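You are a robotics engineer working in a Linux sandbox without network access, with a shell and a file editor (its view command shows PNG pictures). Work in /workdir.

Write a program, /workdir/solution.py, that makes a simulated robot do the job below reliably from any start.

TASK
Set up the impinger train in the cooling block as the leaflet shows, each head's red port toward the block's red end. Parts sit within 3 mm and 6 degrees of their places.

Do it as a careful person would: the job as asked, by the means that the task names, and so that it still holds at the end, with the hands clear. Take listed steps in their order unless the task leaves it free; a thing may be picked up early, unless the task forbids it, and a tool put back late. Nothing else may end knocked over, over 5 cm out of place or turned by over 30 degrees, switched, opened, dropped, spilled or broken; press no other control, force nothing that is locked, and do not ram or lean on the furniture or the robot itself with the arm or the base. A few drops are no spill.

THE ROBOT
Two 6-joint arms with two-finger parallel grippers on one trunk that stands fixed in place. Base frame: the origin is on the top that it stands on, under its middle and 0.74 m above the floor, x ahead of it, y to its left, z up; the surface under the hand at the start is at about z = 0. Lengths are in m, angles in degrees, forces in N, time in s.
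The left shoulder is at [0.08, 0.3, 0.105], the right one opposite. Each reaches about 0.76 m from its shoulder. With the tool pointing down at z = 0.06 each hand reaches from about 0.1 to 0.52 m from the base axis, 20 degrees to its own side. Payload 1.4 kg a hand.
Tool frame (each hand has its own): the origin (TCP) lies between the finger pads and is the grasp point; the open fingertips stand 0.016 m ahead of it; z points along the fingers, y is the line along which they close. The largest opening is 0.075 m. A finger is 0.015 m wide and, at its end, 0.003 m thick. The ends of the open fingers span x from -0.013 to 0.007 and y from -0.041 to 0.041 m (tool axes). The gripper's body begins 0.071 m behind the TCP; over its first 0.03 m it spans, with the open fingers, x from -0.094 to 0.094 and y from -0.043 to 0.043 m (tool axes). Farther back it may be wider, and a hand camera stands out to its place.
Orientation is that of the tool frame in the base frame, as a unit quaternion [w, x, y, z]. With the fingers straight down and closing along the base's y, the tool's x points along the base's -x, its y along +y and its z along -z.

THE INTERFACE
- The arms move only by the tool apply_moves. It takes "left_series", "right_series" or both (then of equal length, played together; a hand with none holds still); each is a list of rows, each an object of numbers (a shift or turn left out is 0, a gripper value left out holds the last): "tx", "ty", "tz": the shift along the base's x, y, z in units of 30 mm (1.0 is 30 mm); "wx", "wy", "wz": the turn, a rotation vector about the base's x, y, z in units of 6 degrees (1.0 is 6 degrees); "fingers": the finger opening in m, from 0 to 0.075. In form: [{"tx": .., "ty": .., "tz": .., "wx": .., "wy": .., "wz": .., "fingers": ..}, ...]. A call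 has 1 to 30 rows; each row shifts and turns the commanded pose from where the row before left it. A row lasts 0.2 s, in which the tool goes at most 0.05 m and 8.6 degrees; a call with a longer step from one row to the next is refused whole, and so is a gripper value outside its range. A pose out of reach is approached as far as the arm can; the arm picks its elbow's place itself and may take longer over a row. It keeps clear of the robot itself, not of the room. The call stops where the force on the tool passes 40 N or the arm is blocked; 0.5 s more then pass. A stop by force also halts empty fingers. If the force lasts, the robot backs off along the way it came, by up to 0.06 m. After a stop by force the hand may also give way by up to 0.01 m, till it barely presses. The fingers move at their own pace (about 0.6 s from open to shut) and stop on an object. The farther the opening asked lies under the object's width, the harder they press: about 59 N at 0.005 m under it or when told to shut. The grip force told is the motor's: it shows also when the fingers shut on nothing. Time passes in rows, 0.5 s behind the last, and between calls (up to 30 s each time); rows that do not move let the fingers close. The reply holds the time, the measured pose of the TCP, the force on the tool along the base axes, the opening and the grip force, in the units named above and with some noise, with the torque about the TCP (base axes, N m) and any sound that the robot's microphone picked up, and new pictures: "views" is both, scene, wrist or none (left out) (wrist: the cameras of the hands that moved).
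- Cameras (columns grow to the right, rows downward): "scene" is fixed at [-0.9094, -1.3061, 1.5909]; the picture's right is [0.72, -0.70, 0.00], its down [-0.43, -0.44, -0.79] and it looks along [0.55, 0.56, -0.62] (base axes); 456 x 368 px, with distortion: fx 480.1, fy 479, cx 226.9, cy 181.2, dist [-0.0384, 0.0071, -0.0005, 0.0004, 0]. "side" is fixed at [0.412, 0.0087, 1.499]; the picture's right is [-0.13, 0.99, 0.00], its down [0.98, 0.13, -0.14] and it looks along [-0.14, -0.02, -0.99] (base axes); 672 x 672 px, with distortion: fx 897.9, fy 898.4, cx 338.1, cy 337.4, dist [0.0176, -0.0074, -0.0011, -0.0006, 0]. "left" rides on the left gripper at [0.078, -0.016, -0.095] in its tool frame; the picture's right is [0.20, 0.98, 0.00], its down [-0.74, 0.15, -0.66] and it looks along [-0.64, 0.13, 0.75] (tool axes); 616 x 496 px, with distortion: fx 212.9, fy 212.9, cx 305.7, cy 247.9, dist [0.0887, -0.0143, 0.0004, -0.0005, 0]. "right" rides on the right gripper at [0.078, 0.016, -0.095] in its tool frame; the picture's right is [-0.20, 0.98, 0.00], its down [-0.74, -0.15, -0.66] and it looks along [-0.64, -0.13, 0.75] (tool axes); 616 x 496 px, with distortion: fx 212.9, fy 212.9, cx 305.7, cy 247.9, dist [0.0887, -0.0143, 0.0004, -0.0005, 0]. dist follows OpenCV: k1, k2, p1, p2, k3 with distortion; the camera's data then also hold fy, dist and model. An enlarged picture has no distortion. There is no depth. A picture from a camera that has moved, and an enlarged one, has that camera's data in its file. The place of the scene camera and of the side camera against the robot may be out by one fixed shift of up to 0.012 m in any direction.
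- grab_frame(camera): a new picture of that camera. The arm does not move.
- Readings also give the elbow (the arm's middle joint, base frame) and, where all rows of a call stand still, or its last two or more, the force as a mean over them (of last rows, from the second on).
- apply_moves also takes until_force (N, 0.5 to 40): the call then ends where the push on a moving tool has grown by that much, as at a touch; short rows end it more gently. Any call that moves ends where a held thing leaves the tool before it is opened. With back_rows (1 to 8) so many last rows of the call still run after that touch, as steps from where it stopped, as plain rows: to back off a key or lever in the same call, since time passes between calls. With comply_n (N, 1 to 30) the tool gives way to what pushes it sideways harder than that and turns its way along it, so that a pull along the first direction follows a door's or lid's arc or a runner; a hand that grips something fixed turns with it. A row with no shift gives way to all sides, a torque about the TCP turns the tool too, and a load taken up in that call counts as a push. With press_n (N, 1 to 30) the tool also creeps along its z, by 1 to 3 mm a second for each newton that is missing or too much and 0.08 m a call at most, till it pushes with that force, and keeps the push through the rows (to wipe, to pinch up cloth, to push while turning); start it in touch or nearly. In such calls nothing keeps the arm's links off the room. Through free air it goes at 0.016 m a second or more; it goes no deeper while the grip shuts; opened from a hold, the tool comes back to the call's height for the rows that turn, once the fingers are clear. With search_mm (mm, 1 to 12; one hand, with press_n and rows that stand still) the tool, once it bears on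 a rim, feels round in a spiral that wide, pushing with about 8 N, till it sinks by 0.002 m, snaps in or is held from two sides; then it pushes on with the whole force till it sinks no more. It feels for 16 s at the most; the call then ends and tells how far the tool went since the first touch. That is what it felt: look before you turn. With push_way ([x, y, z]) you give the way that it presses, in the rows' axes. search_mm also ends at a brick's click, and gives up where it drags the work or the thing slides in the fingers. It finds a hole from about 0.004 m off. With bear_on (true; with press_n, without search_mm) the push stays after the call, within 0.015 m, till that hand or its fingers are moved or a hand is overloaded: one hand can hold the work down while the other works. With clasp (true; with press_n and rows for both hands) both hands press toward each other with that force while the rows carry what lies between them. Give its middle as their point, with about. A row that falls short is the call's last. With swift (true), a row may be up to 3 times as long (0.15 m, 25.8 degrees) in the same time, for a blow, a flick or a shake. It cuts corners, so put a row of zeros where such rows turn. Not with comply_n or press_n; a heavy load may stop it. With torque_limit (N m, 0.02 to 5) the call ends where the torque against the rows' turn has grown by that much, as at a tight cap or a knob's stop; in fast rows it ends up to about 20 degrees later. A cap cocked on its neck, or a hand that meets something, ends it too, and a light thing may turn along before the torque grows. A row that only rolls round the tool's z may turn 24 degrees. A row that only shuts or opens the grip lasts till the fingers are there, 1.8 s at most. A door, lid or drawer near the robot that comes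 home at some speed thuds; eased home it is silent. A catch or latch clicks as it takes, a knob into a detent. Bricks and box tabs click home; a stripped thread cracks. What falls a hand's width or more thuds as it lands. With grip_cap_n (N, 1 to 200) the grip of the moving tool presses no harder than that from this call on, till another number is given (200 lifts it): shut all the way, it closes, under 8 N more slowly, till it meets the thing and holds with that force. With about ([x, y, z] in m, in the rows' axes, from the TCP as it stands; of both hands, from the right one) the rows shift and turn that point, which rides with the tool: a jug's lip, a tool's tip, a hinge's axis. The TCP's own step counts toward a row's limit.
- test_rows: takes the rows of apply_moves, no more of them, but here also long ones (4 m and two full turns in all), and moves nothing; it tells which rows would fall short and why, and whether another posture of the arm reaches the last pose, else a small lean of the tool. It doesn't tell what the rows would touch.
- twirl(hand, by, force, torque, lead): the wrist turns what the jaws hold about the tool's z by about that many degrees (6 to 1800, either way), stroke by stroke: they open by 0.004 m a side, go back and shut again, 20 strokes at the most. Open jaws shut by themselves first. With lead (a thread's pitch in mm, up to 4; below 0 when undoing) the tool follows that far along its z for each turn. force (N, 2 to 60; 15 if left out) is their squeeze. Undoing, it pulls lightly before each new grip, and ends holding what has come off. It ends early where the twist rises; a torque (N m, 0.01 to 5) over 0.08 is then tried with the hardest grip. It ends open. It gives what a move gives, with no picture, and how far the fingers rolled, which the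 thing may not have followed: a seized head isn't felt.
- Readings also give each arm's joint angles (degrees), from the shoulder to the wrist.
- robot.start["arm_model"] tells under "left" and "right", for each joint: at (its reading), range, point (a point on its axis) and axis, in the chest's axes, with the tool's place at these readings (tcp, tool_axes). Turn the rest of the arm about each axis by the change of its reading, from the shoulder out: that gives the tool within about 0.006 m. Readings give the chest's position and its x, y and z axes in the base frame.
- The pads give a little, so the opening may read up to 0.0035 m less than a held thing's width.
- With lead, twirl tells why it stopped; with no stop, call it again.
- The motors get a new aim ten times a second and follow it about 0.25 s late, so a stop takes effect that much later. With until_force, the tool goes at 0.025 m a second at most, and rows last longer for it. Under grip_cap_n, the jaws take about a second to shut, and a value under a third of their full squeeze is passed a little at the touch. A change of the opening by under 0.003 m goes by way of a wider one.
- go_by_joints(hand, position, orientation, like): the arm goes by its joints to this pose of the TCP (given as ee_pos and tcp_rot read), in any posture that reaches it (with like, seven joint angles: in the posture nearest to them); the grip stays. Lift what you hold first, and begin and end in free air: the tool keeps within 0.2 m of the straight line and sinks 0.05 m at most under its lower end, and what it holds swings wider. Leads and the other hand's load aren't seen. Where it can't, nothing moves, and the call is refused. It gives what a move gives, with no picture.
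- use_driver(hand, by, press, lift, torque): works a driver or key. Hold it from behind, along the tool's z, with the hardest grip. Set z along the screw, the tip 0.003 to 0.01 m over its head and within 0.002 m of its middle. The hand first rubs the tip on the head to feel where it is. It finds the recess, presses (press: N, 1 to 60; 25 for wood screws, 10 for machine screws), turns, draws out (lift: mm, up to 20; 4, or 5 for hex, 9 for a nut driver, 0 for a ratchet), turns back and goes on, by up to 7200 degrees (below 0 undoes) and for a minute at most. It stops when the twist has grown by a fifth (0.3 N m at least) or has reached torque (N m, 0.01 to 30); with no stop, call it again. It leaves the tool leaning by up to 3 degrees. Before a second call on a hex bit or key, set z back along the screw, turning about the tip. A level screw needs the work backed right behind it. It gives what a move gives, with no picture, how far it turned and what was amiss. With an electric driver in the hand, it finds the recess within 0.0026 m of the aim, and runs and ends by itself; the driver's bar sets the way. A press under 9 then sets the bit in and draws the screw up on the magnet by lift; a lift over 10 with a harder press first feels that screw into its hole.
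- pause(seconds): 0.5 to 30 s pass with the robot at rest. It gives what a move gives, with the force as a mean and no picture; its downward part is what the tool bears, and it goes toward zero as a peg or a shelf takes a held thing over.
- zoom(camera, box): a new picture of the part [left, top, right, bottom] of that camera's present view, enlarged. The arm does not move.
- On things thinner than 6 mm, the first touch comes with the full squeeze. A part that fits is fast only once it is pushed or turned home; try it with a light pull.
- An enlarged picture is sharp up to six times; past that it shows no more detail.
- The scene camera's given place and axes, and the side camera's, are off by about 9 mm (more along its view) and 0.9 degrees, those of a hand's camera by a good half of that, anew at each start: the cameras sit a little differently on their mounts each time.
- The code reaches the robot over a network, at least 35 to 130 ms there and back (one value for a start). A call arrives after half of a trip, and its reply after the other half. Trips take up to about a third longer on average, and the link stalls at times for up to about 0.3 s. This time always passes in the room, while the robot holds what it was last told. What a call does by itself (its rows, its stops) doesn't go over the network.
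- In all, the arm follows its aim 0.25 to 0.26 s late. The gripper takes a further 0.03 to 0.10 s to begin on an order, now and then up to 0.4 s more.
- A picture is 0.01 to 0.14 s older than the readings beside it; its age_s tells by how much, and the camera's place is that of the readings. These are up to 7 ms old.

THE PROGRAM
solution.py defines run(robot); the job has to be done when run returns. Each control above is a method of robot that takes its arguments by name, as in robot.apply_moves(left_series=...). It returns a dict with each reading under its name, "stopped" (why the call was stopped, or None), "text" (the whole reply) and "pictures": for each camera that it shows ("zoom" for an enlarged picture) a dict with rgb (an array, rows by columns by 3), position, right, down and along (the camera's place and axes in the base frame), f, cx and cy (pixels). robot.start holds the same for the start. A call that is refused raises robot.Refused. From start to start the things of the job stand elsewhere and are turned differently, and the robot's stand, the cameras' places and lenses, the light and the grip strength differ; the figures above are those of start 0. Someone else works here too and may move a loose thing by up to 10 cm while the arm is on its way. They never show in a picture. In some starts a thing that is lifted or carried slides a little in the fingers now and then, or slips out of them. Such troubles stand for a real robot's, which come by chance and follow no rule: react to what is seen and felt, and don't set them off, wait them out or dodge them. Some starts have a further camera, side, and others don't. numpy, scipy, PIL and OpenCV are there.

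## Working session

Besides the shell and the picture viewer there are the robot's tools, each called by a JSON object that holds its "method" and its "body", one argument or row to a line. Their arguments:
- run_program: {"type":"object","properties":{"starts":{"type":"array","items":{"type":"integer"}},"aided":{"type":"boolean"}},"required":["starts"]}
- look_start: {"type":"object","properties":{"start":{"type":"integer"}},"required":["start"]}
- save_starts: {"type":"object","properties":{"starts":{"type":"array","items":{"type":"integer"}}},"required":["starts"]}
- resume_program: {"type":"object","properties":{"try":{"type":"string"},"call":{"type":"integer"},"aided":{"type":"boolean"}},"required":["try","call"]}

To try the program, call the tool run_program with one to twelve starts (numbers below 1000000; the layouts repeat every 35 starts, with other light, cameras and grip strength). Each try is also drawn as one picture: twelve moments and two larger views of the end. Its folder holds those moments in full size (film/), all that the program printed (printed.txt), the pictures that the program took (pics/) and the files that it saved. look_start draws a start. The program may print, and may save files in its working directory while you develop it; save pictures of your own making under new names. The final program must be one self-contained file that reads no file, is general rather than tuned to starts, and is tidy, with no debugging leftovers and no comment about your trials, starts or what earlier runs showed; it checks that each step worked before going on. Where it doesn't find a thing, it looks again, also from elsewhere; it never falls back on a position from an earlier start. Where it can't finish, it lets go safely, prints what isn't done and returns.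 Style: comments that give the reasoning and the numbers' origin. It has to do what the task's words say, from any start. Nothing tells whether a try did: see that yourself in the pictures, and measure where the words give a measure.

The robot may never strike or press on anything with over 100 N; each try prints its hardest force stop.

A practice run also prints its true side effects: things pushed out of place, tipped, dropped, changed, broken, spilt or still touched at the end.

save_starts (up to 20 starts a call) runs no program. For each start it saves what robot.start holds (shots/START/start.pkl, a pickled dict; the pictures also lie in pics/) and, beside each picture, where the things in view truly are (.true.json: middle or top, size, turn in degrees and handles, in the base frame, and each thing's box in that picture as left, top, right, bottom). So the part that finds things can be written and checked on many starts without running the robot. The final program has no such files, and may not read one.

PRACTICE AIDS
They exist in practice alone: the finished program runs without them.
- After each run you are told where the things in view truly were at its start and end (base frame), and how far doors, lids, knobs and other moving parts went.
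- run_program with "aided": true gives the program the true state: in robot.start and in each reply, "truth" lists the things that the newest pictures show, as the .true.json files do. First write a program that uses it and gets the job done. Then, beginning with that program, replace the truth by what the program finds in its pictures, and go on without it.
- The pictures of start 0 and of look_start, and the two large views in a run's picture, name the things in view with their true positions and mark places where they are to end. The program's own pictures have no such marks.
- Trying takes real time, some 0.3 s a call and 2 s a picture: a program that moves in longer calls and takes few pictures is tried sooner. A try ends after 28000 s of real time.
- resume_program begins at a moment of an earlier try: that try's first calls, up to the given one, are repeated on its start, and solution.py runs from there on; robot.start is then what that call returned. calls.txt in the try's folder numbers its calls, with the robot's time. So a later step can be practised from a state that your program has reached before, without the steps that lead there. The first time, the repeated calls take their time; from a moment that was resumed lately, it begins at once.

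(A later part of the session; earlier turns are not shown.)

```bash
cd /workdir && cat src/55_room* src/50_arm*
```

```text
# ---------------------------------------------------------------------------
# Keeping clear
# ---------------------------------------------------------------------------

FAR = 25 * MM  # clearances are not told apart beyond this


class Bulk:
    """Balls as an obstacle."""

    def __init__(self, balls):
        self.balls = balls
        self.corners = np.r_[balls[:, :3] - balls[:, 3:], balls[:, :3] + balls[:, 3:]]

    def distance(self, points):
        return (cdist(points, self.balls[:, :3]) - self.balls[:, 3]).min(1)


def slab(low, high):
    """A box (corners in m) to keep out of."""
    shape = Shape().box(np.add(low, high) / (2 * MM), np.subtract(high, low) / MM).dabs([[0, 0, 0]], ANY)
    return Body(Kind("space", shape, ONE_WAY, []), pose())


def clearance(balls, obstacles):
    """How far each ball is from the nearest obstacle."""
    flat = balls.reshape(-1, 4)
    x, y, z, radius = np.ascontiguousarray(flat.T)
    room = np.full(len(flat), FAR)
    if len(flat):
        reach = radius + FAR
        low, high = np.array([x, y, z]) - reach, np.array([x, y, z]) + reach
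        lowest, highest = low.min(1), high.max(1)
        for obstacle in obstacles:
            corners = obstacle.corners
            a, b = corners.min(0), corners.max(0)
            if (highest > a).all() and (lowest < b).all():
                near = np.flatnonzero(((high > a[:, None]) & (low < b[:, None])).all(0))
                if len(near):
                    room[near] = np.minimum(room[near], obstacle.distance(flat[near, :3]) - radius[near])
    return room.reshape(balls.shape[:-1])


class Room:
    """What one arm has to keep clear of: the things, the bench, the other arm and itself."""
    FOOT, ARM = len(LINKS[0]), sum(map(len, LINKS))

    def __init__(self, arm, obstacles):
        self.arm, self.obstacles = arm, obstacles

    def for_itself(self, q, opening):
        """The hand's clearance from the robot's body as the robot reckons it, by its readings."""
        balls = self.arm.balls(q, opening, as_read=True)
        balls[:, self.ARM:-2 * len(FINGER), 3] += 4 * MM
        hand, column = balls[:, self.ARM::2], balls[:, :self.FOOT + 5]
        apart = norm(hand[:, :, None, :3] - column[:, None, :, :3]) - hand[:, :, None, 3] - column[:, None, :, 3]
        return np.minimum(apart.min((1, 2)) - 3 * MM, clearance(balls[:, self.ARM - 4:], [OWN_SPACE]).min(1))

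    def for_arm(self, q, opening):
        """The arm's least clearance from the things and from the bench, for each posture."""
        balls = self.arm.balls(q, opening)[:, self.FOOT + 1:]
        balls[:, :-2 * len(FINGER), 3] += 4 * MM  # only the fingers are known to a millimetre
        return (np.minimum(clearance(balls, self.obstacles).min(1), self.for_itself(q, opening)),
                (balls[..., 2] - balls[..., 3]).min(1))

    def for_load(self, kind, poses):
        balls = placed(poses, kind.shape.balls)
        return np.minimum(clearance(balls, self.obstacles), balls[..., 2] - balls[..., 3]).min(-1)

    def for_others(self, q, opening):
        """The least clearance of the arm and its load from the obstacles alone."""
        balls = self.arm.balls(q, opening or self.arm.opening)[:, self.FOOT + 1:]
        if self.arm.load:
            balls = np.concatenate([balls, placed(self.arm.chain.tool(q) @ inverse(self.arm.grip), self.arm.load.shape.balls)], 1)
        return clearance(balls, self.obstacles).min(1)

    def on_way(self, q, opening):
        room = np.minimum(*self.for_arm(q, opening))
        if self.arm.load:
            room = np.minimum(room, self.for_load(self.arm.load.kind, self.arm.chain.tool(q) @ inverse(self.arm.grip)))
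        return room

    def route(self, goal, opening, rng):
        """Postures that lead from the present one to the goal, or None.

        It is the shortest way through a scatter of postures whose links are
        checked only when they would be used. It keeps 15 mm from everything,
        except that it may open up gradually from a tight start or goal.
        """
        chain, ends = self.arm.chain, np.array([self.arm.q, goal])
        lever = np.array([0.45, 0.45, 0.35, 0.25, 0.18, 0.14])  # m that the hand sweeps for a radian of each joint
        # What the arm seems to touch at the start is no excuse for coming close to anything else.
        touched = [obstacle for obstacle in self.obstacles if Room(self.arm, [obstacle]).for_others(ends[:1], opening)[0] < 2 * MM]
        gauges = [Room(self.arm, [obstacle for obstacle in self.obstacles if obstacle not in touched]).on_way]
        gauges += [Room(self.arm, [obstacle]).for_others for obstacle in touched]
        tights = [gauge(ends, opening) - 1 * MM for gauge in gauges]

        def free(q):
            result = chain.solve(chain.tool(q))[1] > min(-1 * DEG, chain.solve(chain.tool(ends[0]))[1] - 1 * DEG)
            for gauge, tight in zip(gauges, tights):
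                result &= gauge(q, opening) > np.minimum(15 * MM, (tight + 0.15 * cdist(q * lever, ends * lever)).min(1))
            return result

        def passable(a, b):
            return free(np.linspace(a, b, 3 + int(norm((b - a) * lever) / (12 * MM)))[1:-1]).all()

        if passable(*ends):
            return [goal]
        tools = chain.tool(ends)
        exits = [shifted(tools, EZ * up - tools[:, :3, 2] * back) for up in (0, 0.03, 0.08) for back in (0, 0.03, 0.08) if up or back]
        for spread in (0.05, 0.09, 0.14):
            between = ends[0] + np.clip(rng.uniform(-0.4, 1.4, (240, 1)), 0, 1) * (ends[1] - ends[0])
            between += rng.normal(size=(240, 6)) * rng.uniform(0.1, 1, (240, 1)) * spread / lever
            between[:, 1] -= rng.uniform(0, 6 * spread, 240)  # leaning the shoulder back lifts the hand
            between = np.clip(np.r_[between, chain.solve(np.concatenate(exits))[0]], chain.low + 4 * DEG, chain.high - 4 * DEG)
            nodes = np.r_[ends, between[free(between)]]
            lengths, checked = cdist(nodes * lever, nodes * lever) + 0.04, set()
            for _ in range(150):
                before = dijkstra(lengths, indices=1, return_predecessors=True)[1]
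                if before[0] < 0:
                    break
                way = [0]
                while way[-1] != 1:
                    way.append(before[way[-1]])
                for a, b in zip(way, way[1:]):
                    if (a, b) not in checked and not passable(nodes[a], nodes[b]):
                        lengths[a, b] = lengths[b, a] = np.inf
                        break
                    checked.add((a, b))
                else:
                    return list(nodes[way[1:]])
        return None


# ---------------------------------------------------------------------------
# Cameras and arms
# ---------------------------------------------------------------------------

class Trouble(Exception):
    """A step did not work. The job goes on from what can be seen afterwards."""
    blame = 2.5  # added to the cost of the grip that was being tried


class Surprise(Trouble):
    """A thing is not as it was believed to be, which is hardly the fault of the grip."""
    blame = 0.5


def squared_up(rotation):
    u, _, v = np.linalg.svd(rotation)
    return u @ v


def told_pose(picture):
    return pose(squared_up(np.transpose([picture[axis] for axis in ("right", "down", "along")])), picture["position"])


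class Camera:
    """A camera that is fixed in the room, or one that rides on an arm."""

    def __init__(self, robot, name, arms):
        self.robot, self.name, self.arms = robot, name, arms
        self.arm = next((arm for arm in arms if arm.side == name), None)
        first = robot.start["pictures"][name]
        self.lens = np.array([[first["f"], 0, first["cx"]], [0, first.get("fy", first["f"]), first["cy"]], [0, 0, 1]])
        self.distortion = np.array(first.get("dist", np.zeros(5)), float)
        self.blank, self.gains, self.place = first["rgb"], white_balance(first["rgb"]), told_pose(first)

    def outlook(self, q=None):
        """What the camera would see (with its arm at q), without taking a picture."""
        postures = [q if arm is self.arm and q is not None else arm.q for arm in self.arms]
        place = self.place
        if self.arm:
            place = self.arm.chain.tool(postures[self.arms.index(self.arm)]) @ self.arm.mount
        robot = np.concatenate([arm.balls(q, arm.opening) for arm, q in zip(self.arms, postures)])
        # An enlarged picture has no distortion, which costs it up to a tenth of the field.
        return View(self.blank, self.lens[0, 0] * (1 + max(self.distortion[0], 0)), self.lens[:2, 2], place, robot)

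    def look(self, points):
        """An enlarged picture that takes in these points, or None if they are out of sight."""
        outlook = self.outlook()
        local = apply(inverse(outlook.pose), points)
        flat = np.clip(local / np.maximum(local[:, 2:], 0.01), -1.5, 1.5) * [1, 1, 0] + EZ
        pixels = cv2.projectPoints(flat, np.zeros(3), np.zeros(3), self.lens, self.distortion)[0][:, 0]
        low, high = np.clip([pixels.min(0) - 2, pixels.max(0) + 3], 0, outlook.size)
        if (high - low).min() < 8:
            return None
        half = outlook.size / 2 * max(((high - low) / outlook.size).max(), 1 / 6)  # six times is as sharp as it gets
        middle = np.clip((low + high) / 2, half, outlook.size - half)
        box = [int(round(edge)) for edge in np.r_[middle - half, middle + half]]
        picture = self.robot.zoom(camera=self.name, box=box)["pictures"]["zoom"]
        rgb = cv2.transform(picture["rgb"], np.diag(self.gains))
        view = View(rgb, picture["f"], (picture["cx"], picture["cy"]), self.place)
        view.screens, view.camera, view.told = outlook.screens, self, told_pose(picture)
        if self.arm:
            view.pose = self.arm.camera_pose(view.told)
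        return view


class Arm:
    """An arm in true coordinates: its readings corrected by each joint's slip and by the shift of its foot."""

    def __init__(self, robot, side):
        self.robot, self.side, self.way = robot, side, 1 if side == "left" else -1
        self.told, self.chain = Chain(side, robot.start), Chain(side, robot.start)
        right, along = [0.2029 * self.way, 0.9792, 0], [-0.6430, 0.1333 * self.way, 0.7542]
        self.told_mount = pose(squared_up(np.c_[right, np.cross(along, right), along]), [0.0779, -0.0161 * self.way, -0.0949])
        self.palm = np.r_[PALM, CAMERA_CASE[:1] if side == "left" else CAMERA_CASE[1:]]
        self.mount = self.told_mount
        self.load, self.grip, self.width = None, None, 0  # what it holds, the tool's pose on that, and how wide it is there
        self.correct(np.zeros(6), np.zeros(3))
        self.take_in(robot.start)

    def correct(self, slip, shift):
        self.slip, self.chain.foot = slip, self.told.foot + shift
        self.chain.low, self.chain.high = self.told.low + np.maximum(slip, 0), self.told.high + np.minimum(slip, 0)

    def realign(self, base):
        self.chain.base = base
        if self.load:
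            self.load.pose = self.tool @ inverse(self.grip)

    def take_in(self, reply):
        w, x, y, z = reply[self.side + "_tcp_rot"]
        self.reading = pose(Rotation.from_quat([x, y, z, w]).as_matrix(), reply[self.side + "_ee_pos"])
        self.opening = reply[self.side + "_width"]

    @property
    def q(self):
        return self.told.solve(self.reading)[0] + self.slip

    @property
    def tool(self):
        return self.chain.tool(self.q)

    @property
    def parked(self):
        """High up and turned outward, where it hides little of the bench."""
        return np.array([70 * self.way, -10, 85, 78, 0, 0]) * DEG

    def camera_pose(self, told):
        return self.chain.tool(self.told.solve(told @ inverse(self.told_mount))[0] + self.slip) @ self.mount

    def balls(self, q, opening, as_read=False):
        """The arm's bulk: its links from the foot out, its palm, its fingers."""
        links = self.told.links(q - self.slip) if as_read else self.chain.links(q)
        return np.concatenate([placed(links[..., k, :, :], balls) for k, balls in enumerate(LINKS)]
                              + [placed(links[..., 6, :, :], balls) for balls in (self.palm, jaw_balls(opening))], -2)

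    def play(self, postures, opening=None, **options):
        """One row to each posture. Rows count from the present reading, so a miss is made up by the next call."""
        tools = [self.reading, *self.told.tool(np.asarray(postures) - self.slip)]
        steps = [gap(a, b) / np.repeat([30 * MM, 6 * DEG], 3) for a, b in zip(tools, tools[1:])]
        rows = [dict(zip(("tx", "ty", "tz", "wx", "wy", "wz"), step.tolist())) for step in steps]
        if opening is not None:
            rows[0]["fingers"] = float(np.clip(opening, 0, WIDE_OPEN))
        for first in range(0, len(rows), 30):
            reply = self.robot.apply_moves(**{self.side + "_series": rows[first:first + 30]}, **options)
            self.take_in(reply)
            self.realign(self.chain.base)
            if reply["stopped"]:
                raise Trouble(f"the {self.side} arm was stopped: {reply['stopped']}")

    def set_jaws(self, opening, **options):
        self.play([self.q], opening, **options)

    def follow(self, route, opening=None):
        """Go through the postures of a route, slowly at its corners: the arm lags and would cut them."""
        postures = []
        for a, b in zip([self.q, *route], route):
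            tools = self.chain.tool(np.linspace(a, b, 11))
            steps = np.array([gap(*pair) for pair in zip(tools, tools[1:])])
            rows = 10 * max(norm(steps[:, :3]).max() / (40 * MM), norm(steps[:, 3:]).max() / (7.5 * DEG))
            paces = np.r_[0.3, 0.65, np.ones(max(0, int(np.ceil(rows - 1.9)))), 0.65, 0.3]
            postures += [a + (b - a) * share for share in np.cumsum(paces) / paces.sum()]
        self.realign(pose())
        self.play(postures, opening)

    def slide(self, *targets, pace=8 * MM):
        """Go straight to a tool pose, or through several."""
        tools = []
        for start, target in zip([self.tool, *targets], targets):
            step = gap(start, target)
            rows = int(np.ceil(max(norm(step[:3]) / pace, norm(step[3:]) / (3 * DEG), 0.1)))
            tools += [nudged(start, step * (k + 1) / rows) for k in range(rows)]
        postures, room = self.chain.solve(np.array(tools))
        if room[-1] < -6 * DEG:
            raise Trouble(f"the {self.side} arm does not reach there")
        self.play(np.clip(postures, self.told.low + self.slip, self.told.high + self.slip))

    def wriggle(self, target, radius, pace):
        """Go to a tool pose in small level circles, a turn in six rows, so that a part finds its way off a chamfer."""
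        step = gap(self.tool, target)
        rows = np.arange(1, norm(step[:3]) / pace + 5)
        sway = axis_rot(2, rows * np.pi / 3)[:, 0] * radius * np.minimum(np.minimum(rows, rows[-1] - rows) / 3, 1)[:, None]
        self.slide(*[shifted(nudged(self.tool, step * min(row / (rows[-1] - 3), 1)), by) for row, by in zip(rows, sway)])

    def settle(self, target, within, tries=4):
        """Slide to a tool pose and make up for what the joints' friction leaves undone."""
        for before in range(tries):
            self.slide(target)
            miss = gap(self.tool, target)
            NOTE("    settle", miss / U6)
            if norm(miss[:3]) < within and norm(miss[3:]) < 1.5 * DEG:
                return
            if norm(miss[:3]) > (8 if before else 13) * MM:  # friction alone leaves up to 9 mm of a long move undone
                raise Trouble(f"something holds the {self.side} hand back")
```

```bash
cd /workdir && cat src/60_bench*
```

```text
# ---------------------------------------------------------------------------
# The bench: what is known to lie where, and how to find out
# ---------------------------------------------------------------------------

SURE = 0.72  # true fits have a merit of 0.8 to 1.2, false ones stay under 0.65


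def around(points, margin):
    signs = np.r_[np.eye(3), -np.eye(3)]
    return (np.reshape(points, (-1, 1, 3)) + signs * margin).reshape(-1, 3)


def levelled(place):
    """The pose stood upright on the bench."""
    return pose(axis_rot(2, np.arctan2(place[1, 0], place[0, 0])), place[:3, 3] * [1, 1, 0])


def nearest_alike(body, place):
    """Of the poses in which the body looks the same, the one nearest to a place."""
    places = body.pose @ (pose(turns(0.5)) if len(body.kind.alike) > 2 else body.kind.alike)
    return places[np.square(places - place).sum((1, 2)).argmin()]


class Bench:
    """The arms, the cameras and the things. Its frame is the base frame with z = 0 exactly under the block."""

    def __init__(self, robot):
        self.rng = np.random.default_rng(0)
        self.arms = [Arm(robot, side) for side in ("left", "right")]
        names = [name for name in ("side", "scene", "left", "right") if name in robot.start["pictures"]]
        self.cameras = [Camera(robot, name, self.arms) for name in names]
        self.things = [Body(MAST, pose())] + [Body(FOOT_PLATE, pose(position=arm.told.foot * [1, 1, 0])) for arm in self.arms]
        # Till the things are found, stay above the tallest of them (a bottle) and near the robot.
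        self.unknown = [slab([-1, -2, -1], [2, 2, 0.115]), slab([0.46, -2, -1], [2, 2, 0.3])]
        self.block, self.vantages = None, []

    def camera_of(self, arm):
        return next(camera for camera in self.cameras if camera.arm is arm)

    def others(self, *bodies):
        return [thing for thing in self.things if thing not in bodies]

    def other_arm(self, arm):
        return self.arms[arm is self.arms[0]]

    def nearest_arms(self, point):
        """The free arms, the one that has the point in the middle of its reach first."""
        return sorted((arm for arm in self.arms if not arm.load), key=lambda arm: abs(norm(point - arm.chain.foot) - 0.3))

    def other_bulk(self, arm, parked):
        """The other arm as an obstacle. Its foot is fixed; the rest may be 25 mm from where it is believed."""
        other = self.other_arm(arm)
        balls = other.balls(other.parked if parked else other.q, other.opening)
        balls[Room.FOOT:, 3] += 25 * MM
        return Bulk(np.r_[balls[:Room.ARM], balls[Room.ARM::3]])

    def room(self, arm, things=None, other_parked=True):
        things = self.others(arm.load) if things is None else things
        return Room(arm, things + self.unknown + [self.other_bulk(arm, other_parked)])

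    def make_way(self, arm, postures, opening):
        """Moves are planned as if the other arm were parked; park that only if it is in the way of these postures."""
        if Room(arm, [self.other_bulk(arm, False)]).for_others(postures, opening).min() < 20 * MM:
            self.park(self.other_arm(arm))

    def go(self, arm, route, opening):
        self.make_way(arm, np.concatenate([np.linspace(a, b, 25) for a, b in zip([arm.q, *route], route)]), opening)
        arm.follow(route, opening)

    def park(self, arm):
        if np.abs(arm.q - arm.parked).max() > 3 * DEG:
            route = self.room(arm, other_parked=False).route(arm.parked, arm.opening, self.rng)
            if route is None:
                raise Trouble(f"the {arm.side} arm cannot make way")
            arm.follow(route)

    def travel(self, arm, goal, opening=None):
        """Bring an arm to a posture by a free route, and its empty fingers to an opening."""
        for tries in range(4):
            if not differ(arm.tool, arm.chain.tool(goal), 12 * MM, 3 * DEG) and (tries or opening is None):
                return
            route = self.room(arm).route(goal, opening or arm.opening, self.rng)
            if route is None:
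                raise Trouble(f"there is no free way for the {arm.side} arm")
            self.go(arm, route, opening)
        raise Trouble(f"the {arm.side} arm does not get there")

    def take_vantage(self, arm, points, near, far, subjects=(), helping=False):
        """Move a hand's camera to where it sees the points.

        That is from a side that it has not seen them from or, when it helps
        the other hand at its work, from square to that hand's camera.
        """
        camera, middle, room = self.camera_of(arm), points.mean(0), self.room(arm, other_parked=not helping)
        bearing = np.arctan2(*(middle - arm.chain.foot)[1::-1])
        q = self.rng.uniform([-60, -35, 40, -10, -55, -105], [60, 55, 135, 82, 55, 105], (12000, 6)) * DEG
        q[:, 0] += np.clip(bearing, -1.2, 1.2)
        q[0] = arm.q
        tools = arm.chain.tool(q)
        places = tools @ arm.mount
        local = (points[::1 + len(points) // 12] - places[:, None, :3, 3]) @ places[:, :3, :3]
        across, down = (local[..., k] / np.maximum(local[..., 2], 1e-3) for k in (0, 1))
        sight = places[:, :3, 3] - middle
        # The fingers fill the picture from a fifth of the focal length above its middle downward.
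        good = ((np.abs(across) < 1.15) & (down > -0.95) & (down < -0.2)).mean(1)
        good *= (norm(sight) > near) & (norm(sight) < 2 * far) & (unit(sight)[:, 2] > 0.5 - 0.2 * helping) & (tools[:, 2, 3] > 0.05)
        good[good > 0] *= arm.chain.solve(tools[good > 0])[1] > 5 * DEG
        merit = 4 * good - 0.25 * np.abs(q - arm.q).max(1) - ramp(unit(sight)[:, 2], 0.88, 1) - 4 * ramp(norm(sight), far, 2 * far)
        earlier = [(place, posture) for owner, place, posture, spot in self.vantages
                   if owner is arm and norm(spot - middle) < 0.04]
        if helping:
            other = self.other_arm(arm)
            merit += 1.5 * np.abs(np.cross(unit(sight), unit((self.camera_of(other).outlook().eye - middle) * [1, 1, 0]))[:, 2])
            merit[0] += 0.3
        elif earlier:
            merit += np.min([np.minimum(norm(places[:, :3, 3] - place) / 0.3, 0.7) + np.minimum(norm(q - posture), 1.6) / 2
                             for place, posture in earlier], axis=0)
        best = np.argsort(-merit + 99 * (good <= 0.4))[:min(400, (good > 0.4).sum())]
        if len(best) and helping:  # the other hand still has to move a little
            best = best[Room(arm, [Bulk(other.balls(other.q, other.opening)[::2] + [0, 0, 0, 0.07])]).for_others(q[best], None) > 0]
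        best = best[room.on_way(q[best], arm.opening) > 20 * MM][:40 if helping else 20] if len(best) else best
        shown = [1 - camera.outlook(q[k]).blocked(points, self.others(*subjects)).mean() for k in best]
        for k in best[np.argsort(-merit[best] - 4 * np.array(shown))][:2]:
            route = room.route(q[k], arm.opening, self.rng) if k else []
            if route is not None:
                self.vantages.append((arm, places[k, :3, 3], q[k], middle))
                if route:
                    arm.follow(route) if helping else self.go(arm, route, None)
                return True
        return False

    # -- Calibration ---------------------------------------------------------

    def find_mount(self, arm):
        """Where the hand's camera truly sits, from the outline of its open fingers."""
        view = self.camera_of(arm).look(apply(arm.tool, around(FINGERS.shape.edges[:, :3] * [1, 0.8, 1], 6 * MM)))
        view.pose, view.screens = arm.told_mount, np.zeros((0, 4))
        tries = [Body(FINGERS, pose(position=shift)) for shift in [np.zeros(3), *around(np.zeros(3), 6 * MM)]]
        shares = [support(fit([body], [view], {body: doubt(6, 0.5)}, reach=10 * MM)[0], body)[0] for body in tries]
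        NOTE("mount", arm.side, max(shares), gap(pose(), tries[np.argmax(shares)].pose) / U6)
        if max(shares) > 0.7:
            arm.mount = inverse(tries[np.argmax(shares)].pose) @ arm.told_mount
        return max(shares) > 0.7

    def sight_block(self, camera, spot, span):
        """The block as one camera sees it, with the view; or None."""
        view = camera.look(around(self.block.corners, span - 0.15) if self.block else spot + grid((3, 3)).reshape(-1, 2) @ [EX * 0.3, EY * span] - [0.3, span, 0])
        if view is None:
            return None
        if self.block:
            body = self.block.at(self.block.pose)
            share, amount = support(fit([body], [view], {body: doubt(25, 4)}, reach=15 * MM)[0], body)
            NOTE("block", camera.name, share, amount, SHOW(view, [body], "block"))
            if share > 0.58 and amount > 0.6:
                return body, view
        # A camera that is not yet calibrated puts the bench at a wrong height.
        for floors in ([0], [-25 * MM, -12 * MM, 12 * MM, 25 * MM]):
            for body in [body.at(body.pose @ twin) for body in guesses(BLOCK, view, spot, span, floors, [], 3) for twin in BLOCK.twins]:
                share, amount = support(fit([body], [view], {body: doubt(25, 4)}, reach=12 * MM)[0], body)
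                NOTE("block", camera.name, share, amount, SHOW(view, [body], "block"))
                if share > 0.55 and amount > (0.35 if self.block and not camera.arm else 0.6) and colour_match(body, [view], []) > 0.48:
                    return body, view
        return None

    def calibrate(self):
        """Find the block, then learn from pictures of it how the arms and cameras are truly placed."""
        for arm in self.arms:
            # The wrist is near the end of its range: lean the tool outward as it rises.
            outward = unit((arm.tool[:3, 3] - arm.chain.foot) * [1, 1, 0])
            arm.slide(nudged(arm.tool, np.r_[EZ * 0.06 - outward * 0.03, np.cross(outward, EZ) * 0.2]), pace=20 * MM)
            arm.follow([arm.parked], WIDE_OPEN)
        for camera in self.cameras + self.cameras[-2:] * 3:
            spot = np.array([0.35, 0, 0.04])
            if camera.arm:
                spot[1] = self.rng.uniform(-0.1, 0.3) * camera.arm.way
                self.take_vantage(camera.arm, around(spot, 0.12), 0.3, 0.6)
            seen = self.sight_block(camera, spot, 0.7)
            if seen:
                break
        else:
            raise Trouble("the cooling block is not to be seen")
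        self.block = seen[0].at(levelled(seen[0].pose))
        self.things.append(self.block)
        sightings = []
        for arm in self.arms:
            mounted, count = self.find_mount(arm), 0
            for _ in range(14):
                reach = norm(self.block.middle - arm.chain.foot)
                if count < 6 and self.take_vantage(arm, self.block.corners[1:8:2], 0.2, max(0.36, reach - 0.25), [self.block]):
                    mounted = mounted or self.find_mount(arm)
                    seen = self.sight_block(self.camera_of(arm), self.block.middle, 0.17 if count else 0.2)
                    if seen:
                        sightings.append((arm, seen[1].told, inverse(seen[1].pose) @ seen[0].pose))
                        self.adjust(sightings)
                        count += 1
            if count < 4 or not mounted:
                raise Trouble(f"the {arm.side} arm could not be calibrated")
            self.travel(arm, arm.parked)
        for camera in self.cameras[:-2]:
            seen = self.sight_block(camera, self.block.middle, 0.21)
            if seen:
                body, view = seen
                view.pose = shifted(view.pose, self.block.middle - body.middle)
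                fit([self.block], [view], {view: doubt(20, 1.5)}, reach=8 * MM)
                NOTE("fixed", camera.name, gap(camera.place, view.pose) / U6)
                camera.place = view.pose
            else:
                self.cameras.remove(camera)

    def adjust(self, sightings):
        """Fit the joints' slips, the feet's shifts and the block's place to all sightings of the block."""
        first = self.block.pose
        usual = np.r_[np.repeat([0.7 * DEG, 3 * DEG], 3)]  # the wrist's joints are the soft ones

        def misfits(x):
            self.block.pose = nudged(first, np.r_[x[18:20], 0, 0, 0, x[20]])
            rows = []
            for arm, own in zip(self.arms, (x[:9], x[9:18])):
                arm.correct(own[:6], own[6:])
                # In the middle of its range, the hand is where it is read to within some millimetres.
                q = np.array([0, 25, 75, 80, 0, 0]) * DEG
                rows += [own[:6] / usual, gap(arm.told.tool(q), arm.chain.tool(q + arm.slip))[:3] / (4 * MM)]
            for arm, told, seen in sightings:
                tool = arm.camera_pose(told) @ inverse(arm.mount)
                rows.append(gap(tool, self.block.pose @ inverse(arm.mount @ seen)) / np.repeat([1 * MM, 0.25 * DEG], 3))
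            return np.concatenate(rows)

        begin = np.concatenate([np.r_[arm.slip, arm.chain.foot - arm.told.foot] for arm in self.arms] + [np.zeros(3)])
        left = misfits(least_squares(misfits, begin, x_scale=0.01, loss="soft_l1", f_scale=2, ftol=1e-4, max_nfev=30).x)
        NOTE("adjust", len(sightings), np.sqrt(np.mean(left[18:].reshape(-1, 6) ** 2, 0)), self.block.pose[:3, 3] / MM)

    # -- Measuring and searching ---------------------------------------------

    def shown(self, view, body):
        """The share of a body's outline that a camera has in sight."""
        points = apply(body.pose, body.shape.contour(apply(inverse(body.pose), view.eye), 4)[0])
        return (view.holds(view.project(points)) & ~view.blocked(points, self.others(body))).mean()

    def views_of(self, bodies, count, margin=8 * MM, points=None, skip=()):
        """Enlarged pictures of the bodies from the cameras that see them best as they stand."""
        worth = {}
        for camera in self.cameras:
            outlook = camera.outlook()
            shares = [self.shown(outlook, body) for body in bodies]
            if camera not in skip and shares[0] > 0.3 and min(shares) > 0.15:
                worth[camera] = shares[0] * min(outlook.scale(bodies[0].middle), 700)
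        if points is None:
            points = around(np.concatenate([body.corners for body in bodies]), margin)
        views = [camera.look(points) for camera in sorted(worth, key=worth.get, reverse=True)[:count]]
        return [view for view in views if view]

    def merit(self, body, views, found, others):
        """How sure it is that a loose thing lies as fitted: about 1 if it does, under SURE if not."""
        if any(other.kind is body.kind and norm(other.middle - body.middle) < 0.3 * body.shape.radius
               and other.pose[:3, 2] @ body.pose[:3, 2] > 0.8 for other in others):
            return 0.0
        share, amount = support(found, body)
        balls = placed(body.pose, body.shape.balls)
        solid = [other for other in others if other.kind not in (RACK, BLOCK, *BOTTLES)]
        sunk = (np.minimum(clearance(balls, solid), balls[:, 2] + 5 * MM) < -5 * MM).mean()
        floats = np.minimum(clearance(balls, others), balls[:, 2]).min()
        return (share / body.kind.crisp * (0.3 + 0.7 * colour_match(body, views, others)) * ramp(amount, 0.1, 0.55)
                * ramp(sunk, 0.3, 0.1) * (1 - 0.3 * ramp(floats, 8 * MM, 16 * MM)))

    def best_fit(self, options, views, others, reach, tie=doubt([8, 8, 2], 15), tracked=False):
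        """Fit each of some poses of a thing to the views: the best one's merit, and itself.

        For a thing that is being tracked, and so is known to be about there, only its edges count.
        """
        places, results = [view.pose for view in views], [(0.0, None)]
        for body in options:
            loose = tie if body.kind in PARTS else doubt([20, 20, 1], [0.2, 0.2, 10])
            found, _ = fit([body], views, {view: doubt(3, 0.1) for view in views[1:]} | {body: loose}, others, reach)
            share, amount = support(found, body)
            results.append((share / body.kind.crisp * ramp(amount, 0.04, 0.2) if tracked
                            else self.merit(body, views, found, others), body))
            for view, place in zip(views, places):
                view.pose = place
        return max(results, key=lambda result: result[0])

    def shaken(self, body, view, twin=pose()):
        """A nearby pose to start a fit from. A picture pins down the bulk of a thing best, and its distance least."""
        pivot = pose(position=np.median(body.corners, axis=0))
        step = self.rng.normal(size=6) * np.repeat([3 * MM, 12 * DEG], 3) * self.rng.uniform()
        step[:3] += unit(body.middle - view.eye) * self.rng.uniform(-8, 8) * MM
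        return body.at(nudged(pivot, step) @ inverse(pivot) @ body.pose @ twin)

    def make_out(self, kind, views, spot, others, believed=None):
        """The best pose for a thing near a spot, and its merit. The first view is searched, the rest back it up."""
        sight = np.linspace(at_height(views[0], unit(spot - views[0].eye), 0), spot + 0.12 * unit(views[0].eye - spot), 16)
        floors = [0] + [thing.corners[:, 2].max() - sunk for thing in others for sunk in (0, 10 * MM)
                        if thing.kind in (BLOCK, RACK) and thing.distance(sight).min() < 0.4 * kind.shape.radius]
        options = guesses(kind, views[0], spot, 1.2 * kind.shape.radius + 10 * MM, floors, others, 4)
        if believed:
            options += [believed.at(believed.pose) for _ in range(2)]
            fit(options[-1:], views[:1], {options[-1]: doubt([6, 6, 2], 1)}, others, 10 * MM)
        firsts = [option.at(option.pose) for option in options[:2] + options[-2:]]
        merit, body = self.best_fit(options, views[:1], others, 2.5 * kind.fine)
        if merit < 0.3:
            return merit, body
        for tries in range(5):
            options = [self.shaken(body, views[0], twin) if tries else body.at(body.pose @ twin) for twin in kind.twins]
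            options += [self.shaken(start, views[0]) for start in firsts + [body, body] if merit < 0.92]
            rival = self.best_fit(options, views[:1], others, (3.5 + 1.5 * tries) * MM)
            known = believed and not differ(believed.pose, nearest_alike(body, believed.pose), 15 * MM, 10 * DEG)
            if rival[0] > merit + (0.08 if known else 0):  # a pose that an earlier picture gave too is the likelier
                merit, body = rival
            if merit > 0.88 or not believed:
                break
        for view in views[1:]:  # two cameras disagree by some millimetres
            fit([body], [view], {view: doubt(5, 0.05)}, others, 9 * MM)
        results = [(0.85 * merit, body), self.best_fit([body.at(body.pose)], views, others, 2.5 * MM)]
        if body.pose[2, 2] > np.cos(12 * DEG):  # what stands nearly upright most likely stands upright
            upright = shifted(levelled(body.pose), body.middle - apply(levelled(body.pose), body.shape.middle))
            merit, body = self.best_fit([body.at(upright)], views, others, 3.5 * MM, doubt([8, 8, 2], [0.15, 0.15, 15]))
            results.append((1.1 * merit, body))
        return max(results, key=lambda result: result[0])

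    def look_round(self, camera, kind, spot):
        return camera.look(around(spot, 1.3 * kind.shape.radius + 20 * MM))

    def inspect(self, body, earlier=()):
        """Bring a hand's camera close to a thing and measure it anew. Returns whether it is there."""
        views, doubts = list(earlier), 0
        for arm in self.nearest_arms(body.middle) * 3:
            if doubts < 3 and self.take_vantage(arm, around(body.corners, 8 * MM), 0.15, 0.3, [body]):
                view = self.look_round(self.camera_of(arm), body.kind, body.middle)
                if view:
                    views = [view] + views[:1]
                    merit, seen = self.make_out(body.kind, views, body.middle, self.others(body), body)
                    NOTE("  inspect", arm.side, merit, seen and [SHOW(v, [seen], "+%.2f" % merit, self.others(body)) for v in views])
                    if merit > 0.45:
                        body.pose = seen.pose
                    if merit > SURE:
                        return True
                    doubts += 3 if merit < 0.45 and self.shown(view, body) > 0.7 else 1
        return False

    def confirm(self, fixture):
        """Like inspect(), for the rack and the stand."""
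        for arm in self.nearest_arms(fixture.middle) * 2:
            if self.take_vantage(arm, fixture.corners, 0.25, 0.45, [fixture]):
                view = self.camera_of(arm).look(around(fixture.corners, 25 * MM))
                options = [fixture.at(fixture.pose @ pose(position=EX * by * MM)) for by in (0, -15, 15)]
                merit, seen = self.best_fit(options, [view], self.others(fixture), 14 * MM) if view else (0, None)
                NOTE("  confirm", fixture.kind.name, merit, seen and gap(fixture.pose, seen.pose) / U6, seen and SHOW(view, [seen], "%.2f" % merit, self.others(fixture)))
                if merit > SURE:
                    fixture.pose = seen.pose
                    return True
        return False

    def examine(self, kind, camera, spot):
        """Look at a spot for a thing of this kind, and take it in if a close look bears that out."""
        view = self.look_round(camera, kind, spot)
        if view is None:
            return None
        merit, body = self.make_out(kind, [view], spot, self.things)
        NOTE("examine", kind.name, camera.name, spot / MM, merit, body and SHOW(view, [body], "%.2f" % merit, self.things))
        return (body, view) if merit > 0.5 else None

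    def missing(self):
        wanted = [LEAFLET, RACK, STAND] + sorted(PARTS, key=lambda kind: kind is HEAD)
        for thing in self.things:
            if thing.kind in wanted:
                wanted.remove(thing.kind)
        return wanted

    def scan(self, camera, middle, half, thorough):
        """Search a stretch of the bench with one camera for whatever is missing."""
        view = camera.look(middle + (grid((3, 3)).reshape(-1, 2) - 1) * (half + 0.1) @ [EX, EY])
        leads = []
        for kind in dict.fromkeys(self.missing()) if view else ():
            if kind not in PARTS:
                options = [body for body in guesses(kind, view, middle, 0.45, [0], self.things, 30)
                           if body.middle[0] > 0.1 and abs(body.middle[1] - self.block.middle[1]) < 0.5]
                merit, body = self.best_fit(options[:5], [view], self.things, 2 * kind.fine)
                NOTE("fixture", kind.name, camera.name, merit, body and SHOW(view, [body], "%.2f" % merit, self.things))
                if merit > 0.9 * SURE:
                    leads.append((body, view))
                    self.things.append(body)
                continue
            # A colour is no news on a known thing, except on the black rack and the bluish stand.
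            plain = (RACK,) if kind.colour == BLUE else (RACK, STAND)
            for spot, strange in colour_spots(kind, view, middle, half, [t for t in self.things if t.kind not in plain]):
                sight = np.linspace(*at_height(view, np.array([unit(spot - view.eye)] * 2), np.array([0, 0.1])), 20)
                taken = any(thing.distance(sight).min() < 4 * MM for thing in self.things
                            if thing.kind in PARTS and (thing.kind.colour == kind.colour or kind is HEAD))
                if kind in self.missing() and (strange or thorough) and not taken:
                    lead = self.examine(kind, camera, spot)
                    if lead:
                        leads.append(lead)
                        self.things.append(lead[0])
        for body, view in sorted(leads, key=lambda lead: lead[0].middle[1]):
            if not (self.inspect(body, [view]) if body.kind in PARTS else body.kind is LEAFLET or self.confirm(body)):
                self.things.remove(body)

    def survey(self, rounds):
        """Look for what is missing; after that, only what lies outside this job's stretch of the bench is unknown."""
        for arm in self.arms:
            self.travel(arm, arm.parked)
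        self.search(rounds)
        if LEAFLET not in self.missing():
            y = self.block.middle[1]
            ends = np.concatenate([[y - 0.4, y + 0.4]] + [thing.corners[:, 1] for thing in self.things if thing.kind in PARTS])
            low, high = ends.min() - 0.08, ends.max() + 0.08
            self.unknown = [slab([-1, -2, -1], [2, low, 0.06]), slab([-1, high, -1], [2, 2, 0.06]),
                            slab([0.45, -2, -1], [2, low - 0.1, 0.3]), slab([0.45, y + 0.6, -1], [2, 2, 0.3]),
                            slab([0.69, -2, -1], [2, 2, 2])]

    def search(self, rounds):
        """Look all over the bench for what is missing, from ever new places and farther out each time."""
        for turn, camera, stretch in itertools.product(range(rounds), self.cameras, (0, -1, 1)):
            half = np.array([0.3, 0.18]) + 0.02 * turn
            middle = np.array([0.33, self.block.middle[1] + stretch * (2 * half[1] - 0.04), 0])
            if not self.missing():
                return
            if camera.arm is None or not camera.arm.load and self.take_vantage(camera.arm, around(middle, 0.15)[[0, 1, 3, 4]], 0.3, 0.5):
                self.scan(camera, middle, half, turn % 2)
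```

```bash
cd /workdir && cat tmp/fake.py; cat exp/dev.py; cat src/10_geom.py | sed -n 1,179p
```

```text
from pl import *
class Fake:
    """kinematic stand-in: rows are integrated, pictures are blank"""
    class Refused(Exception): pass
    def __init__(s,start):
        s.start=pickle.load(open(f'../shots/{start}/start.pkl','rb')); s.now={k:v for k,v in s.start.items() if k!='pictures'}; s.n=0
    def apply_moves(s,**kw):
        s.n+=1
        for side in('left','right'):
            for r in kw.get(side+'_series',()):
                w,x,y,z=s.now[side+'_tcp_rot']; T=pose(Rotation.from_quat([x,y,z,w]).as_matrix(),s.now[side+'_ee_pos'])
                st=np.array([r[k] for k in('tx','ty','tz','wx','wy','wz')])*np.repeat([.03,6*DEG],3); assert norm(st[:3])<.05 and norm(st[3:])<8.6*DEG
                T=nudged(T,st); x,y,z,w=Rotation.from_matrix(T[:3,:3]).as_quat(); s.now[side+'_tcp_rot']=[w,x,y,z]; s.now[side+'_ee_pos']=T[:3,3]; s.now[side+'_width']=r.get('fingers',s.now[side+'_width'])
        return {**s.now,'stopped':None}
if __name__=='__main__':
    DEV['dir']='/workdir/tmp'; r=Fake(19); b=Bench(r)
    for arm in b.arms: arm.follow([arm.parked],.075)
    b.block=Body(BLOCK,pose(axis_rot(2,-np.pi/2),[.375,-.1,0])); b.things.append(b.block); arm=b.arms[0]
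    print([b.take_vantage(arm,b.block.corners[1:8:2],.2,.36,[b.block]) for _ in range(4)])
    room=b.room(arm); q=np.array([arm.parked,arm.parked*[0,1,1,1,1,1]]); print(room.on_way(q,.075),[Room(arm,[o]).for_others(q,.075) for o in room.obstacles])

import pickle,time,json,glob,sys,os
np.set_printoptions(precision=2,suppress=True,linewidth=170)
U6=np.r_[[MM]*3,[DEG]*3]
def mont(ims,cols):
    h=max(i.shape[0] for i in ims);w=max(i.shape[1] for i in ims)
    o=np.zeros(((len(ims)+cols-1)//cols*h,cols*w,3),np.uint8)
    for k,i in enumerate(ims): o[k//cols*h:k//cols*h+i.shape[0],k%cols*w:k%cols*w+i.shape[1]]=i
    return o
def mkview(p): 
    T=pose(np.array([p['right'],p['down'],p['along']]).T,p['position']); u,_,vt=np.linalg.svd(T[:3,:3]); T[:3,:3]=u@vt
    return View(p['rgb'],p['f'],[p['cx'],p['cy']],T)
def overlay(view,bodies,size=None,crop=None,others=(),text=None,balls=False):
    lo,hi=np.zeros(2),view.size*1.
    if crop is not None:
        uv=view.project(np.concatenate([b.corners for b in crop])); uv=np.clip(uv,0,view.size); c=(uv.min(0)+uv.max(0))/2; h=(uv.max(0)-uv.min(0)).max()*.58+4; lo,hi=c-h,c+h
    k=1 if size is None else size/(hi-lo).max()
    im=cv2.warpAffine(view.level(0),np.array([[k,0,-lo[0]*k],[0,k,-lo[1]*k]]),tuple(int(x+.5) for x in (hi-lo)*k),flags=cv2.INTER_CUBIC)[:,:,::-1].copy()
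    for b in bodies:
        e=Edges(b,view,list(bodies)+list(others),.001)
        if e.count:
            for p,a in zip((e.pixels-lo)*k,e.agreement()): cv2.circle(im,tuple(int(x*16) for x in p),12,(0,255,0) if a>.4 else (255,0,255),-1,cv2.LINE_AA,4)
    if balls:
        g=np.stack(np.meshgrid(np.arange(0,im.shape[1],2),np.arange(0,im.shape[0],2)),-1)
        m=view.blocked(view.eye+3*view.rays(g.reshape(-1,2)/k+lo)).reshape(g.shape[:2]).astype('u1')
        cv2.drawContours(im,[c*2 for c in cv2.findContours(m,cv2.RETR_LIST,cv2.CHAIN_APPROX_NONE)[0]],-1,(0,255,255))
    if text: cv2.putText(im,text,(3,14),0,.45,(0,0,0),3); cv2.putText(im,text,(3,14),0,.45,(0,255,255),1)
    return im
def undist(p):
    K=np.array([[p['f'],0,p['cx']],[0,p['fy'],p['cy']],[0,0,1]]); K2=K.copy(); K2[1,1]=p['f']
    return mkview({**p,'rgb':cv2.undistort(p['rgb'],K,np.array(p['dist']),None,K2)})
DEV=dict(n=0,robot=None,t0=time.time(),dir='.',t=0,keep=True)
def NOTE(*a):
    with open(DEV['dir']+'/note.txt','a') as f:
        print('%4.0f %4.0f %3.0f c%d'%(DEV['t'],time.time()-DEV['t0'],time.process_time(),DEV.get('calls',0)),*[('%.2f'%x if isinstance(x,float) else x) for x in a],file=f)
KINDS={k.name:k for k in globals().values() if isinstance(k,Kind)}
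def pack(bodies): return [(b.kind.name,b.pose) for b in bodies]
def unpack(L): return [Body(KINDS[k],T) for k,T in L]
def SHOW(view,bodies,text='',others=()):
    DEV['n']+=1; n=DEV['n']; d=DEV['dir']+'/v'; os.makedirs(d,exist_ok=True)
    if not hasattr(view,'saved'): view.saved=n; cv2.imwrite(f'{d}/{n}.png',view.level(0)[:,:,::-1],[cv2.IMWRITE_PNG_COMPRESSION,1])
    pickle.dump(dict(pic=view.saved,f=view.f,centre=view.centre,pose=view.pose,screens=view.screens.astype('f4'),cam=view.camera.name,bodies=pack(bodies),others=pack([o for o in others if o not in bodies]),text=text),open(f'{d}/{n}.pkl','wb'))
    return f'#{n}'
def load(run,n):
    d=glob.glob(f'/workdir/runs/{run}')[0]+'/v'; m=pickle.load(open(f'{d}/{n}.pkl','rb'))
    v=View(cv2.imread(f"{d}/{m['pic']}.png")[:,:,::-1].copy(),m['f'],m['centre'],m['pose']); v.screens=m['screens'].astype(float); v.name=m['cam']
    return v,unpack(m['bodies']),unpack(m['others']),m['text']
def watchdog(seconds):
    import threading,traceback
    main=threading.current_thread().ident
    def bite():
        print('WATCHDOG'); traceback.print_stack(sys._current_frames()[main],file=sys.stdout); sys.stdout.flush(); os._exit(1)
    t=threading.Timer(seconds,bite); t.daemon=True; t.start()
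class OutOfTime(BaseException): pass
class Spy:
    """logs every call; ends the run cleanly when real time is up"""
    def __init__(s,robot,limit): s.r=robot; s.start=robot.start; s.Refused=robot.Refused; s.limit=limit; s.f=open('moves.pkl','wb'); watchdog(limit+120); cv2.setNumThreads(1)
    def __getattr__(s,name):
        def call(**kw):
            if time.time()-DEV['t0']>s.limit: raise OutOfTime()
            r=getattr(s.r,name)(**kw); DEV['t']=r.get('t',DEV['t']); DEV['calls']=DEV.get('calls',0)+1; DEV['last']=r
            pickle.dump((name,kw,{k:v for k,v in r.items() if k!='pictures'}),s.f); s.f.flush()
            return r
        return call
def SAVE(job):
    b=job.bench
    with open(DEV['dir']+'/states.pkl','ab') as f:
        pickle.dump(dict(call=DEV.get('calls',0),things=pack(b.things),train=[b.things.index(t) for t in job.train],arms=[(a.slip,a.chain.foot-a.told.foot,a.mount,a.load and b.things.index(a.load),a.grip,a.reading,a.opening) for a in b.arms],cams={c.name:c.place for c in b.cameras},unknown=[(u.shape.low,u.shape.high) for u in b.unknown]),f)
def records(path):
    out=[]
    with open(glob.glob(path)[0],'rb') as f:
        try:
            while True: out.append(pickle.load(f))
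        except (EOFError,pickle.UnpicklingError): return out
def restore(job,st):
    b=job.bench; b.things=unpack(st['things']); b.block=next(t for t in b.things if t.kind is BLOCK)
    for a,(slip,shift,mount,load,grip,reading,opening) in zip(b.arms,st['arms']):
        a.correct(slip,shift); a.mount=mount; a.load=b.things[load] if load else None; a.grip=grip; a.reading=reading; a.opening=opening; a.width=opening+.002
    b.cameras=[c for c in b.cameras if c.name in st['cams']]
    for c in b.cameras: c.place=st['cams'][c.name]
    b.unknown=[slab(*u) for u in st['unknown']]
    job.planner=Planner(b); job.train=job.planner.train; job.train[:]=[b.things[i] for i in st['train']]
import collections
import contextlib
import functools
import itertools

import cv2
import numpy as np
from scipy.optimize import least_squares
from scipy.sparse.csgraph import dijkstra
from scipy.spatial.distance import cdist
from scipy.spatial.transform import Rotation

MM = 0.001
DEG = np.pi / 180
EX, EY, EZ = np.eye(3)


# ---------------------------------------------------------------------------
# Poses (4 x 4 matrices)
# ---------------------------------------------------------------------------

def norm(v):
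    return np.sqrt(np.sum(np.square(v), axis=-1))


def unit(v):
    v = np.asarray(v, float)
    return v / np.maximum(norm(v), 1e-12)[..., None]


def rot(vector):
    """Rotation matrix of a rotation vector."""
    return cv2.Rodrigues(np.asarray(vector, float))[0]


def rotvec(matrix):
    return Rotation.from_matrix(matrix).as_rotvec()


def axis_rot(axis, angle):
    """Rotations about base axis 0, 1 or 2, for one angle or an array of them."""
    angle = np.asarray(angle, float)
    i, j = (axis + 1) % 3, (axis + 2) % 3
    m = np.zeros(angle.shape + (3, 3))
    m[..., axis, axis] = 1
    m[..., i, i] = m[..., j, j] = np.cos(angle)
    m[..., j, i] = np.sin(angle)
    m[..., i, j] = -m[..., j, i]
    return m


def pose(rotation=np.eye(3), position=(0, 0, 0)):
    rotation, position = np.asarray(rotation, float), np.asarray(position, float)
    t = np.zeros(np.broadcast_shapes(rotation.shape[:-2], position.shape[:-1]) + (4, 4))
    t[..., :3, :3], t[..., :3, 3], t[..., 3, 3] = rotation, position, 1
    return t


def inverse(t):
    back = np.swapaxes(t[..., :3, :3], -1, -2)
    return pose(back, -(back @ t[..., :3, 3:])[..., 0])


def apply(t, points):
    return np.asarray(points, float) @ t[:3, :3].T + t[:3, 3]


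def shifted(t, by):
    return pose(t[..., :3, :3], t[..., :3, 3] + by)


def nudged(t, step):
    """Pose after a shift (first three) and a turn about its own origin (last three), in outer axes."""
    return pose(rot(step[3:]) @ t[:3, :3], t[:3, 3] + step[:3])


def gap(a, b):
    """The step that nudged() needs to get from pose a to pose b."""
    return np.r_[b[:3, 3] - a[:3, 3], rotvec(b[:3, :3] @ a[:3, :3].T)]


def differ(a, b, shift, turn):
    step = gap(a, b)
    return norm(step[:3]) > shift or norm(step[3:]) > turn


def angle_between(a, b):
    return np.arccos(np.clip(np.sum(unit(a) * unit(b), axis=-1), -1, 1))


def wrap(angle):
    return (angle + np.pi) % (2 * np.pi) - np.pi


def ramp(x, zero, one):
    return np.clip((x - zero) / (one - zero), 0, 1)


# ---------------------------------------------------------------------------
# Arm kinematics
# ---------------------------------------------------------------------------

BACK_OFF = 40 * MM  # this far back, the fingertips are clear of any part


class Chain:
    """One arm in closed form. The link lengths are those of robot.start["arm_model"].

    Joints, counted alike for both arms: yaw, shoulder, elbow, wrist pitch,
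    wrist swing (0 in the arm's plane) and roll.
    """
    SHOULDER_OUT, UPPER, FORE, FORE_UP, WRIST = 0.02, 0.264, 0.245, 0.06, 0.074
    HAND = np.array([0.044, 0, 0.1663])  # from the crossing of the last two axes to the TCP, tool axes
    DOWN = np.diag([-1.0, 1, -1])

    def __init__(self, side, start):
        model = start["arm_model"][side]
        self.foot = np.r_[model["point"][0][:2], round(start["chest position"][2], 3)]
        self.base = pose()  # a correction that holds round one posture only
        self.sign = np.array([-1, 1, 1, 1, 1, 1] if side == "left" else [1, 1, 1, 1, -1, -1])
        ends = np.array([self.from_reading(r) for r in np.transpose(model["range"])])
        self.low, self.high = ends.min(0), ends.max(0)

    def from_reading(self, degrees):
        return (np.array(degrees)[[0, 1, 3, 4, 5, 6]] - [0, 0, 0, 0, 90, 0]) * self.sign * DEG

    def links(self, q):
        """Frames of the six links, each with its origin on its joint, and of the tool: (..., 7, 4, 4)."""
        q = np.asarray(q, float)
        r1 = axis_rot(2, q[..., 0])
        r2 = r1 @ axis_rot(1, q[..., 1])
        r3 = r2 @ axis_rot(1, q[..., 2] - np.pi / 2)
        r4 = r3 @ axis_rot(1, q[..., 3] - np.pi / 2)
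        r5 = r4 @ axis_rot(0, q[..., 4])
        r6 = r5 @ axis_rot(2, q[..., 5])
        tool = r6 @ self.DOWN
        p2 = self.foot + r1[..., 0] * self.SHOULDER_OUT
        p3 = p2 + r2[..., 2] * self.UPPER
        p4 = p3 + r3 @ np.array([self.FORE, 0, self.FORE_UP])
        p5 = p4 - r4[..., 2] * self.WRIST
        return self.base @ pose(np.stack([r1, r2, r3, r4, r5, r6, tool], -3),
                                np.stack([self.foot + 0 * p2, p2, p3, p4, p5, p5, p5 + tool @ self.HAND], -2))

    def tool(self, q):
        return self.links(q)[..., 6, :, :]

    def solve(self, tool):
        """Joints for tool poses, and how far (rad) the tightest joint is from its end; below 0 is out of reach."""
        tool = inverse(self.base) @ tool
        r, p = tool[..., :3, :3], tool[..., :3, 3]
        wrist = p - r @ self.HAND - self.foot
        yaw = np.arctan2(wrist[..., 1], wrist[..., 0])
        m = axis_rot(2, -yaw) @ r @ self.DOWN
        swing = -np.arcsin(np.clip(m[..., 1, 2], -1, 1))
        pitch = np.arctan2(m[..., 0, 2], m[..., 2, 2])
        roll = np.arctan2(m[..., 1, 0], m[..., 1, 1])
        out = norm(wrist[..., :2]) - self.SHOULDER_OUT + self.WRIST * np.sin(pitch)
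        up = wrist[..., 2] + self.WRIST * np.cos(pitch)
        fore = np.hypot(self.FORE, self.FORE_UP)
        cosine = (out ** 2 + up ** 2 - self.UPPER ** 2 - fore ** 2) / (2 * self.UPPER * fore)
        bend = np.arccos(np.clip(cosine, -1, 1))
        shoulder = np.arctan2(out, up) - np.arctan2(fore * np.sin(bend), self.UPPER + fore * np.cos(bend))
        elbow = bend + np.arctan2(self.FORE_UP, self.FORE)
        q = np.stack([yaw, shoulder, elbow, wrap(pitch + np.pi - shoulder - elbow), swing, roll], -1)
        room = np.minimum(q - self.low, self.high - q).min(-1)
        # A stretched elbow, a wrist over the yaw axis and a wrist swung square to the arm are singular.
        room = np.minimum(room, bend - 15 * DEG - np.maximum(cosine - 1, 0))
        room = np.minimum(room, (norm(wrist[..., :2]) - 0.07) * 5)
        return q, np.minimum(room, 76 * DEG - np.abs(swing))

    def backed(self, tool, by=BACK_OFF):
        """The tool drawn back. Where the wrist would meet its end on rising, it leans outward a little as it goes."""
        tool = shifted(tool, -tool[..., :3, 2] * by)
        q = self.solve(tool)[0]
        lean, yaw = np.clip(q[..., 3] - self.high[3] + 12 * DEG, 0, 10 * DEG * by / BACK_OFF), axis_rot(2, q[..., 0])
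        return pose(yaw @ axis_rot(1, -lean) @ np.swapaxes(yaw, -1, -2) @ tool[..., :3, :3], tool[..., :3, 3])

    def way_back(self, tool):
        return np.array([self.backed(tool, share * BACK_OFF) for share in (0, 0.45, 1)])
```

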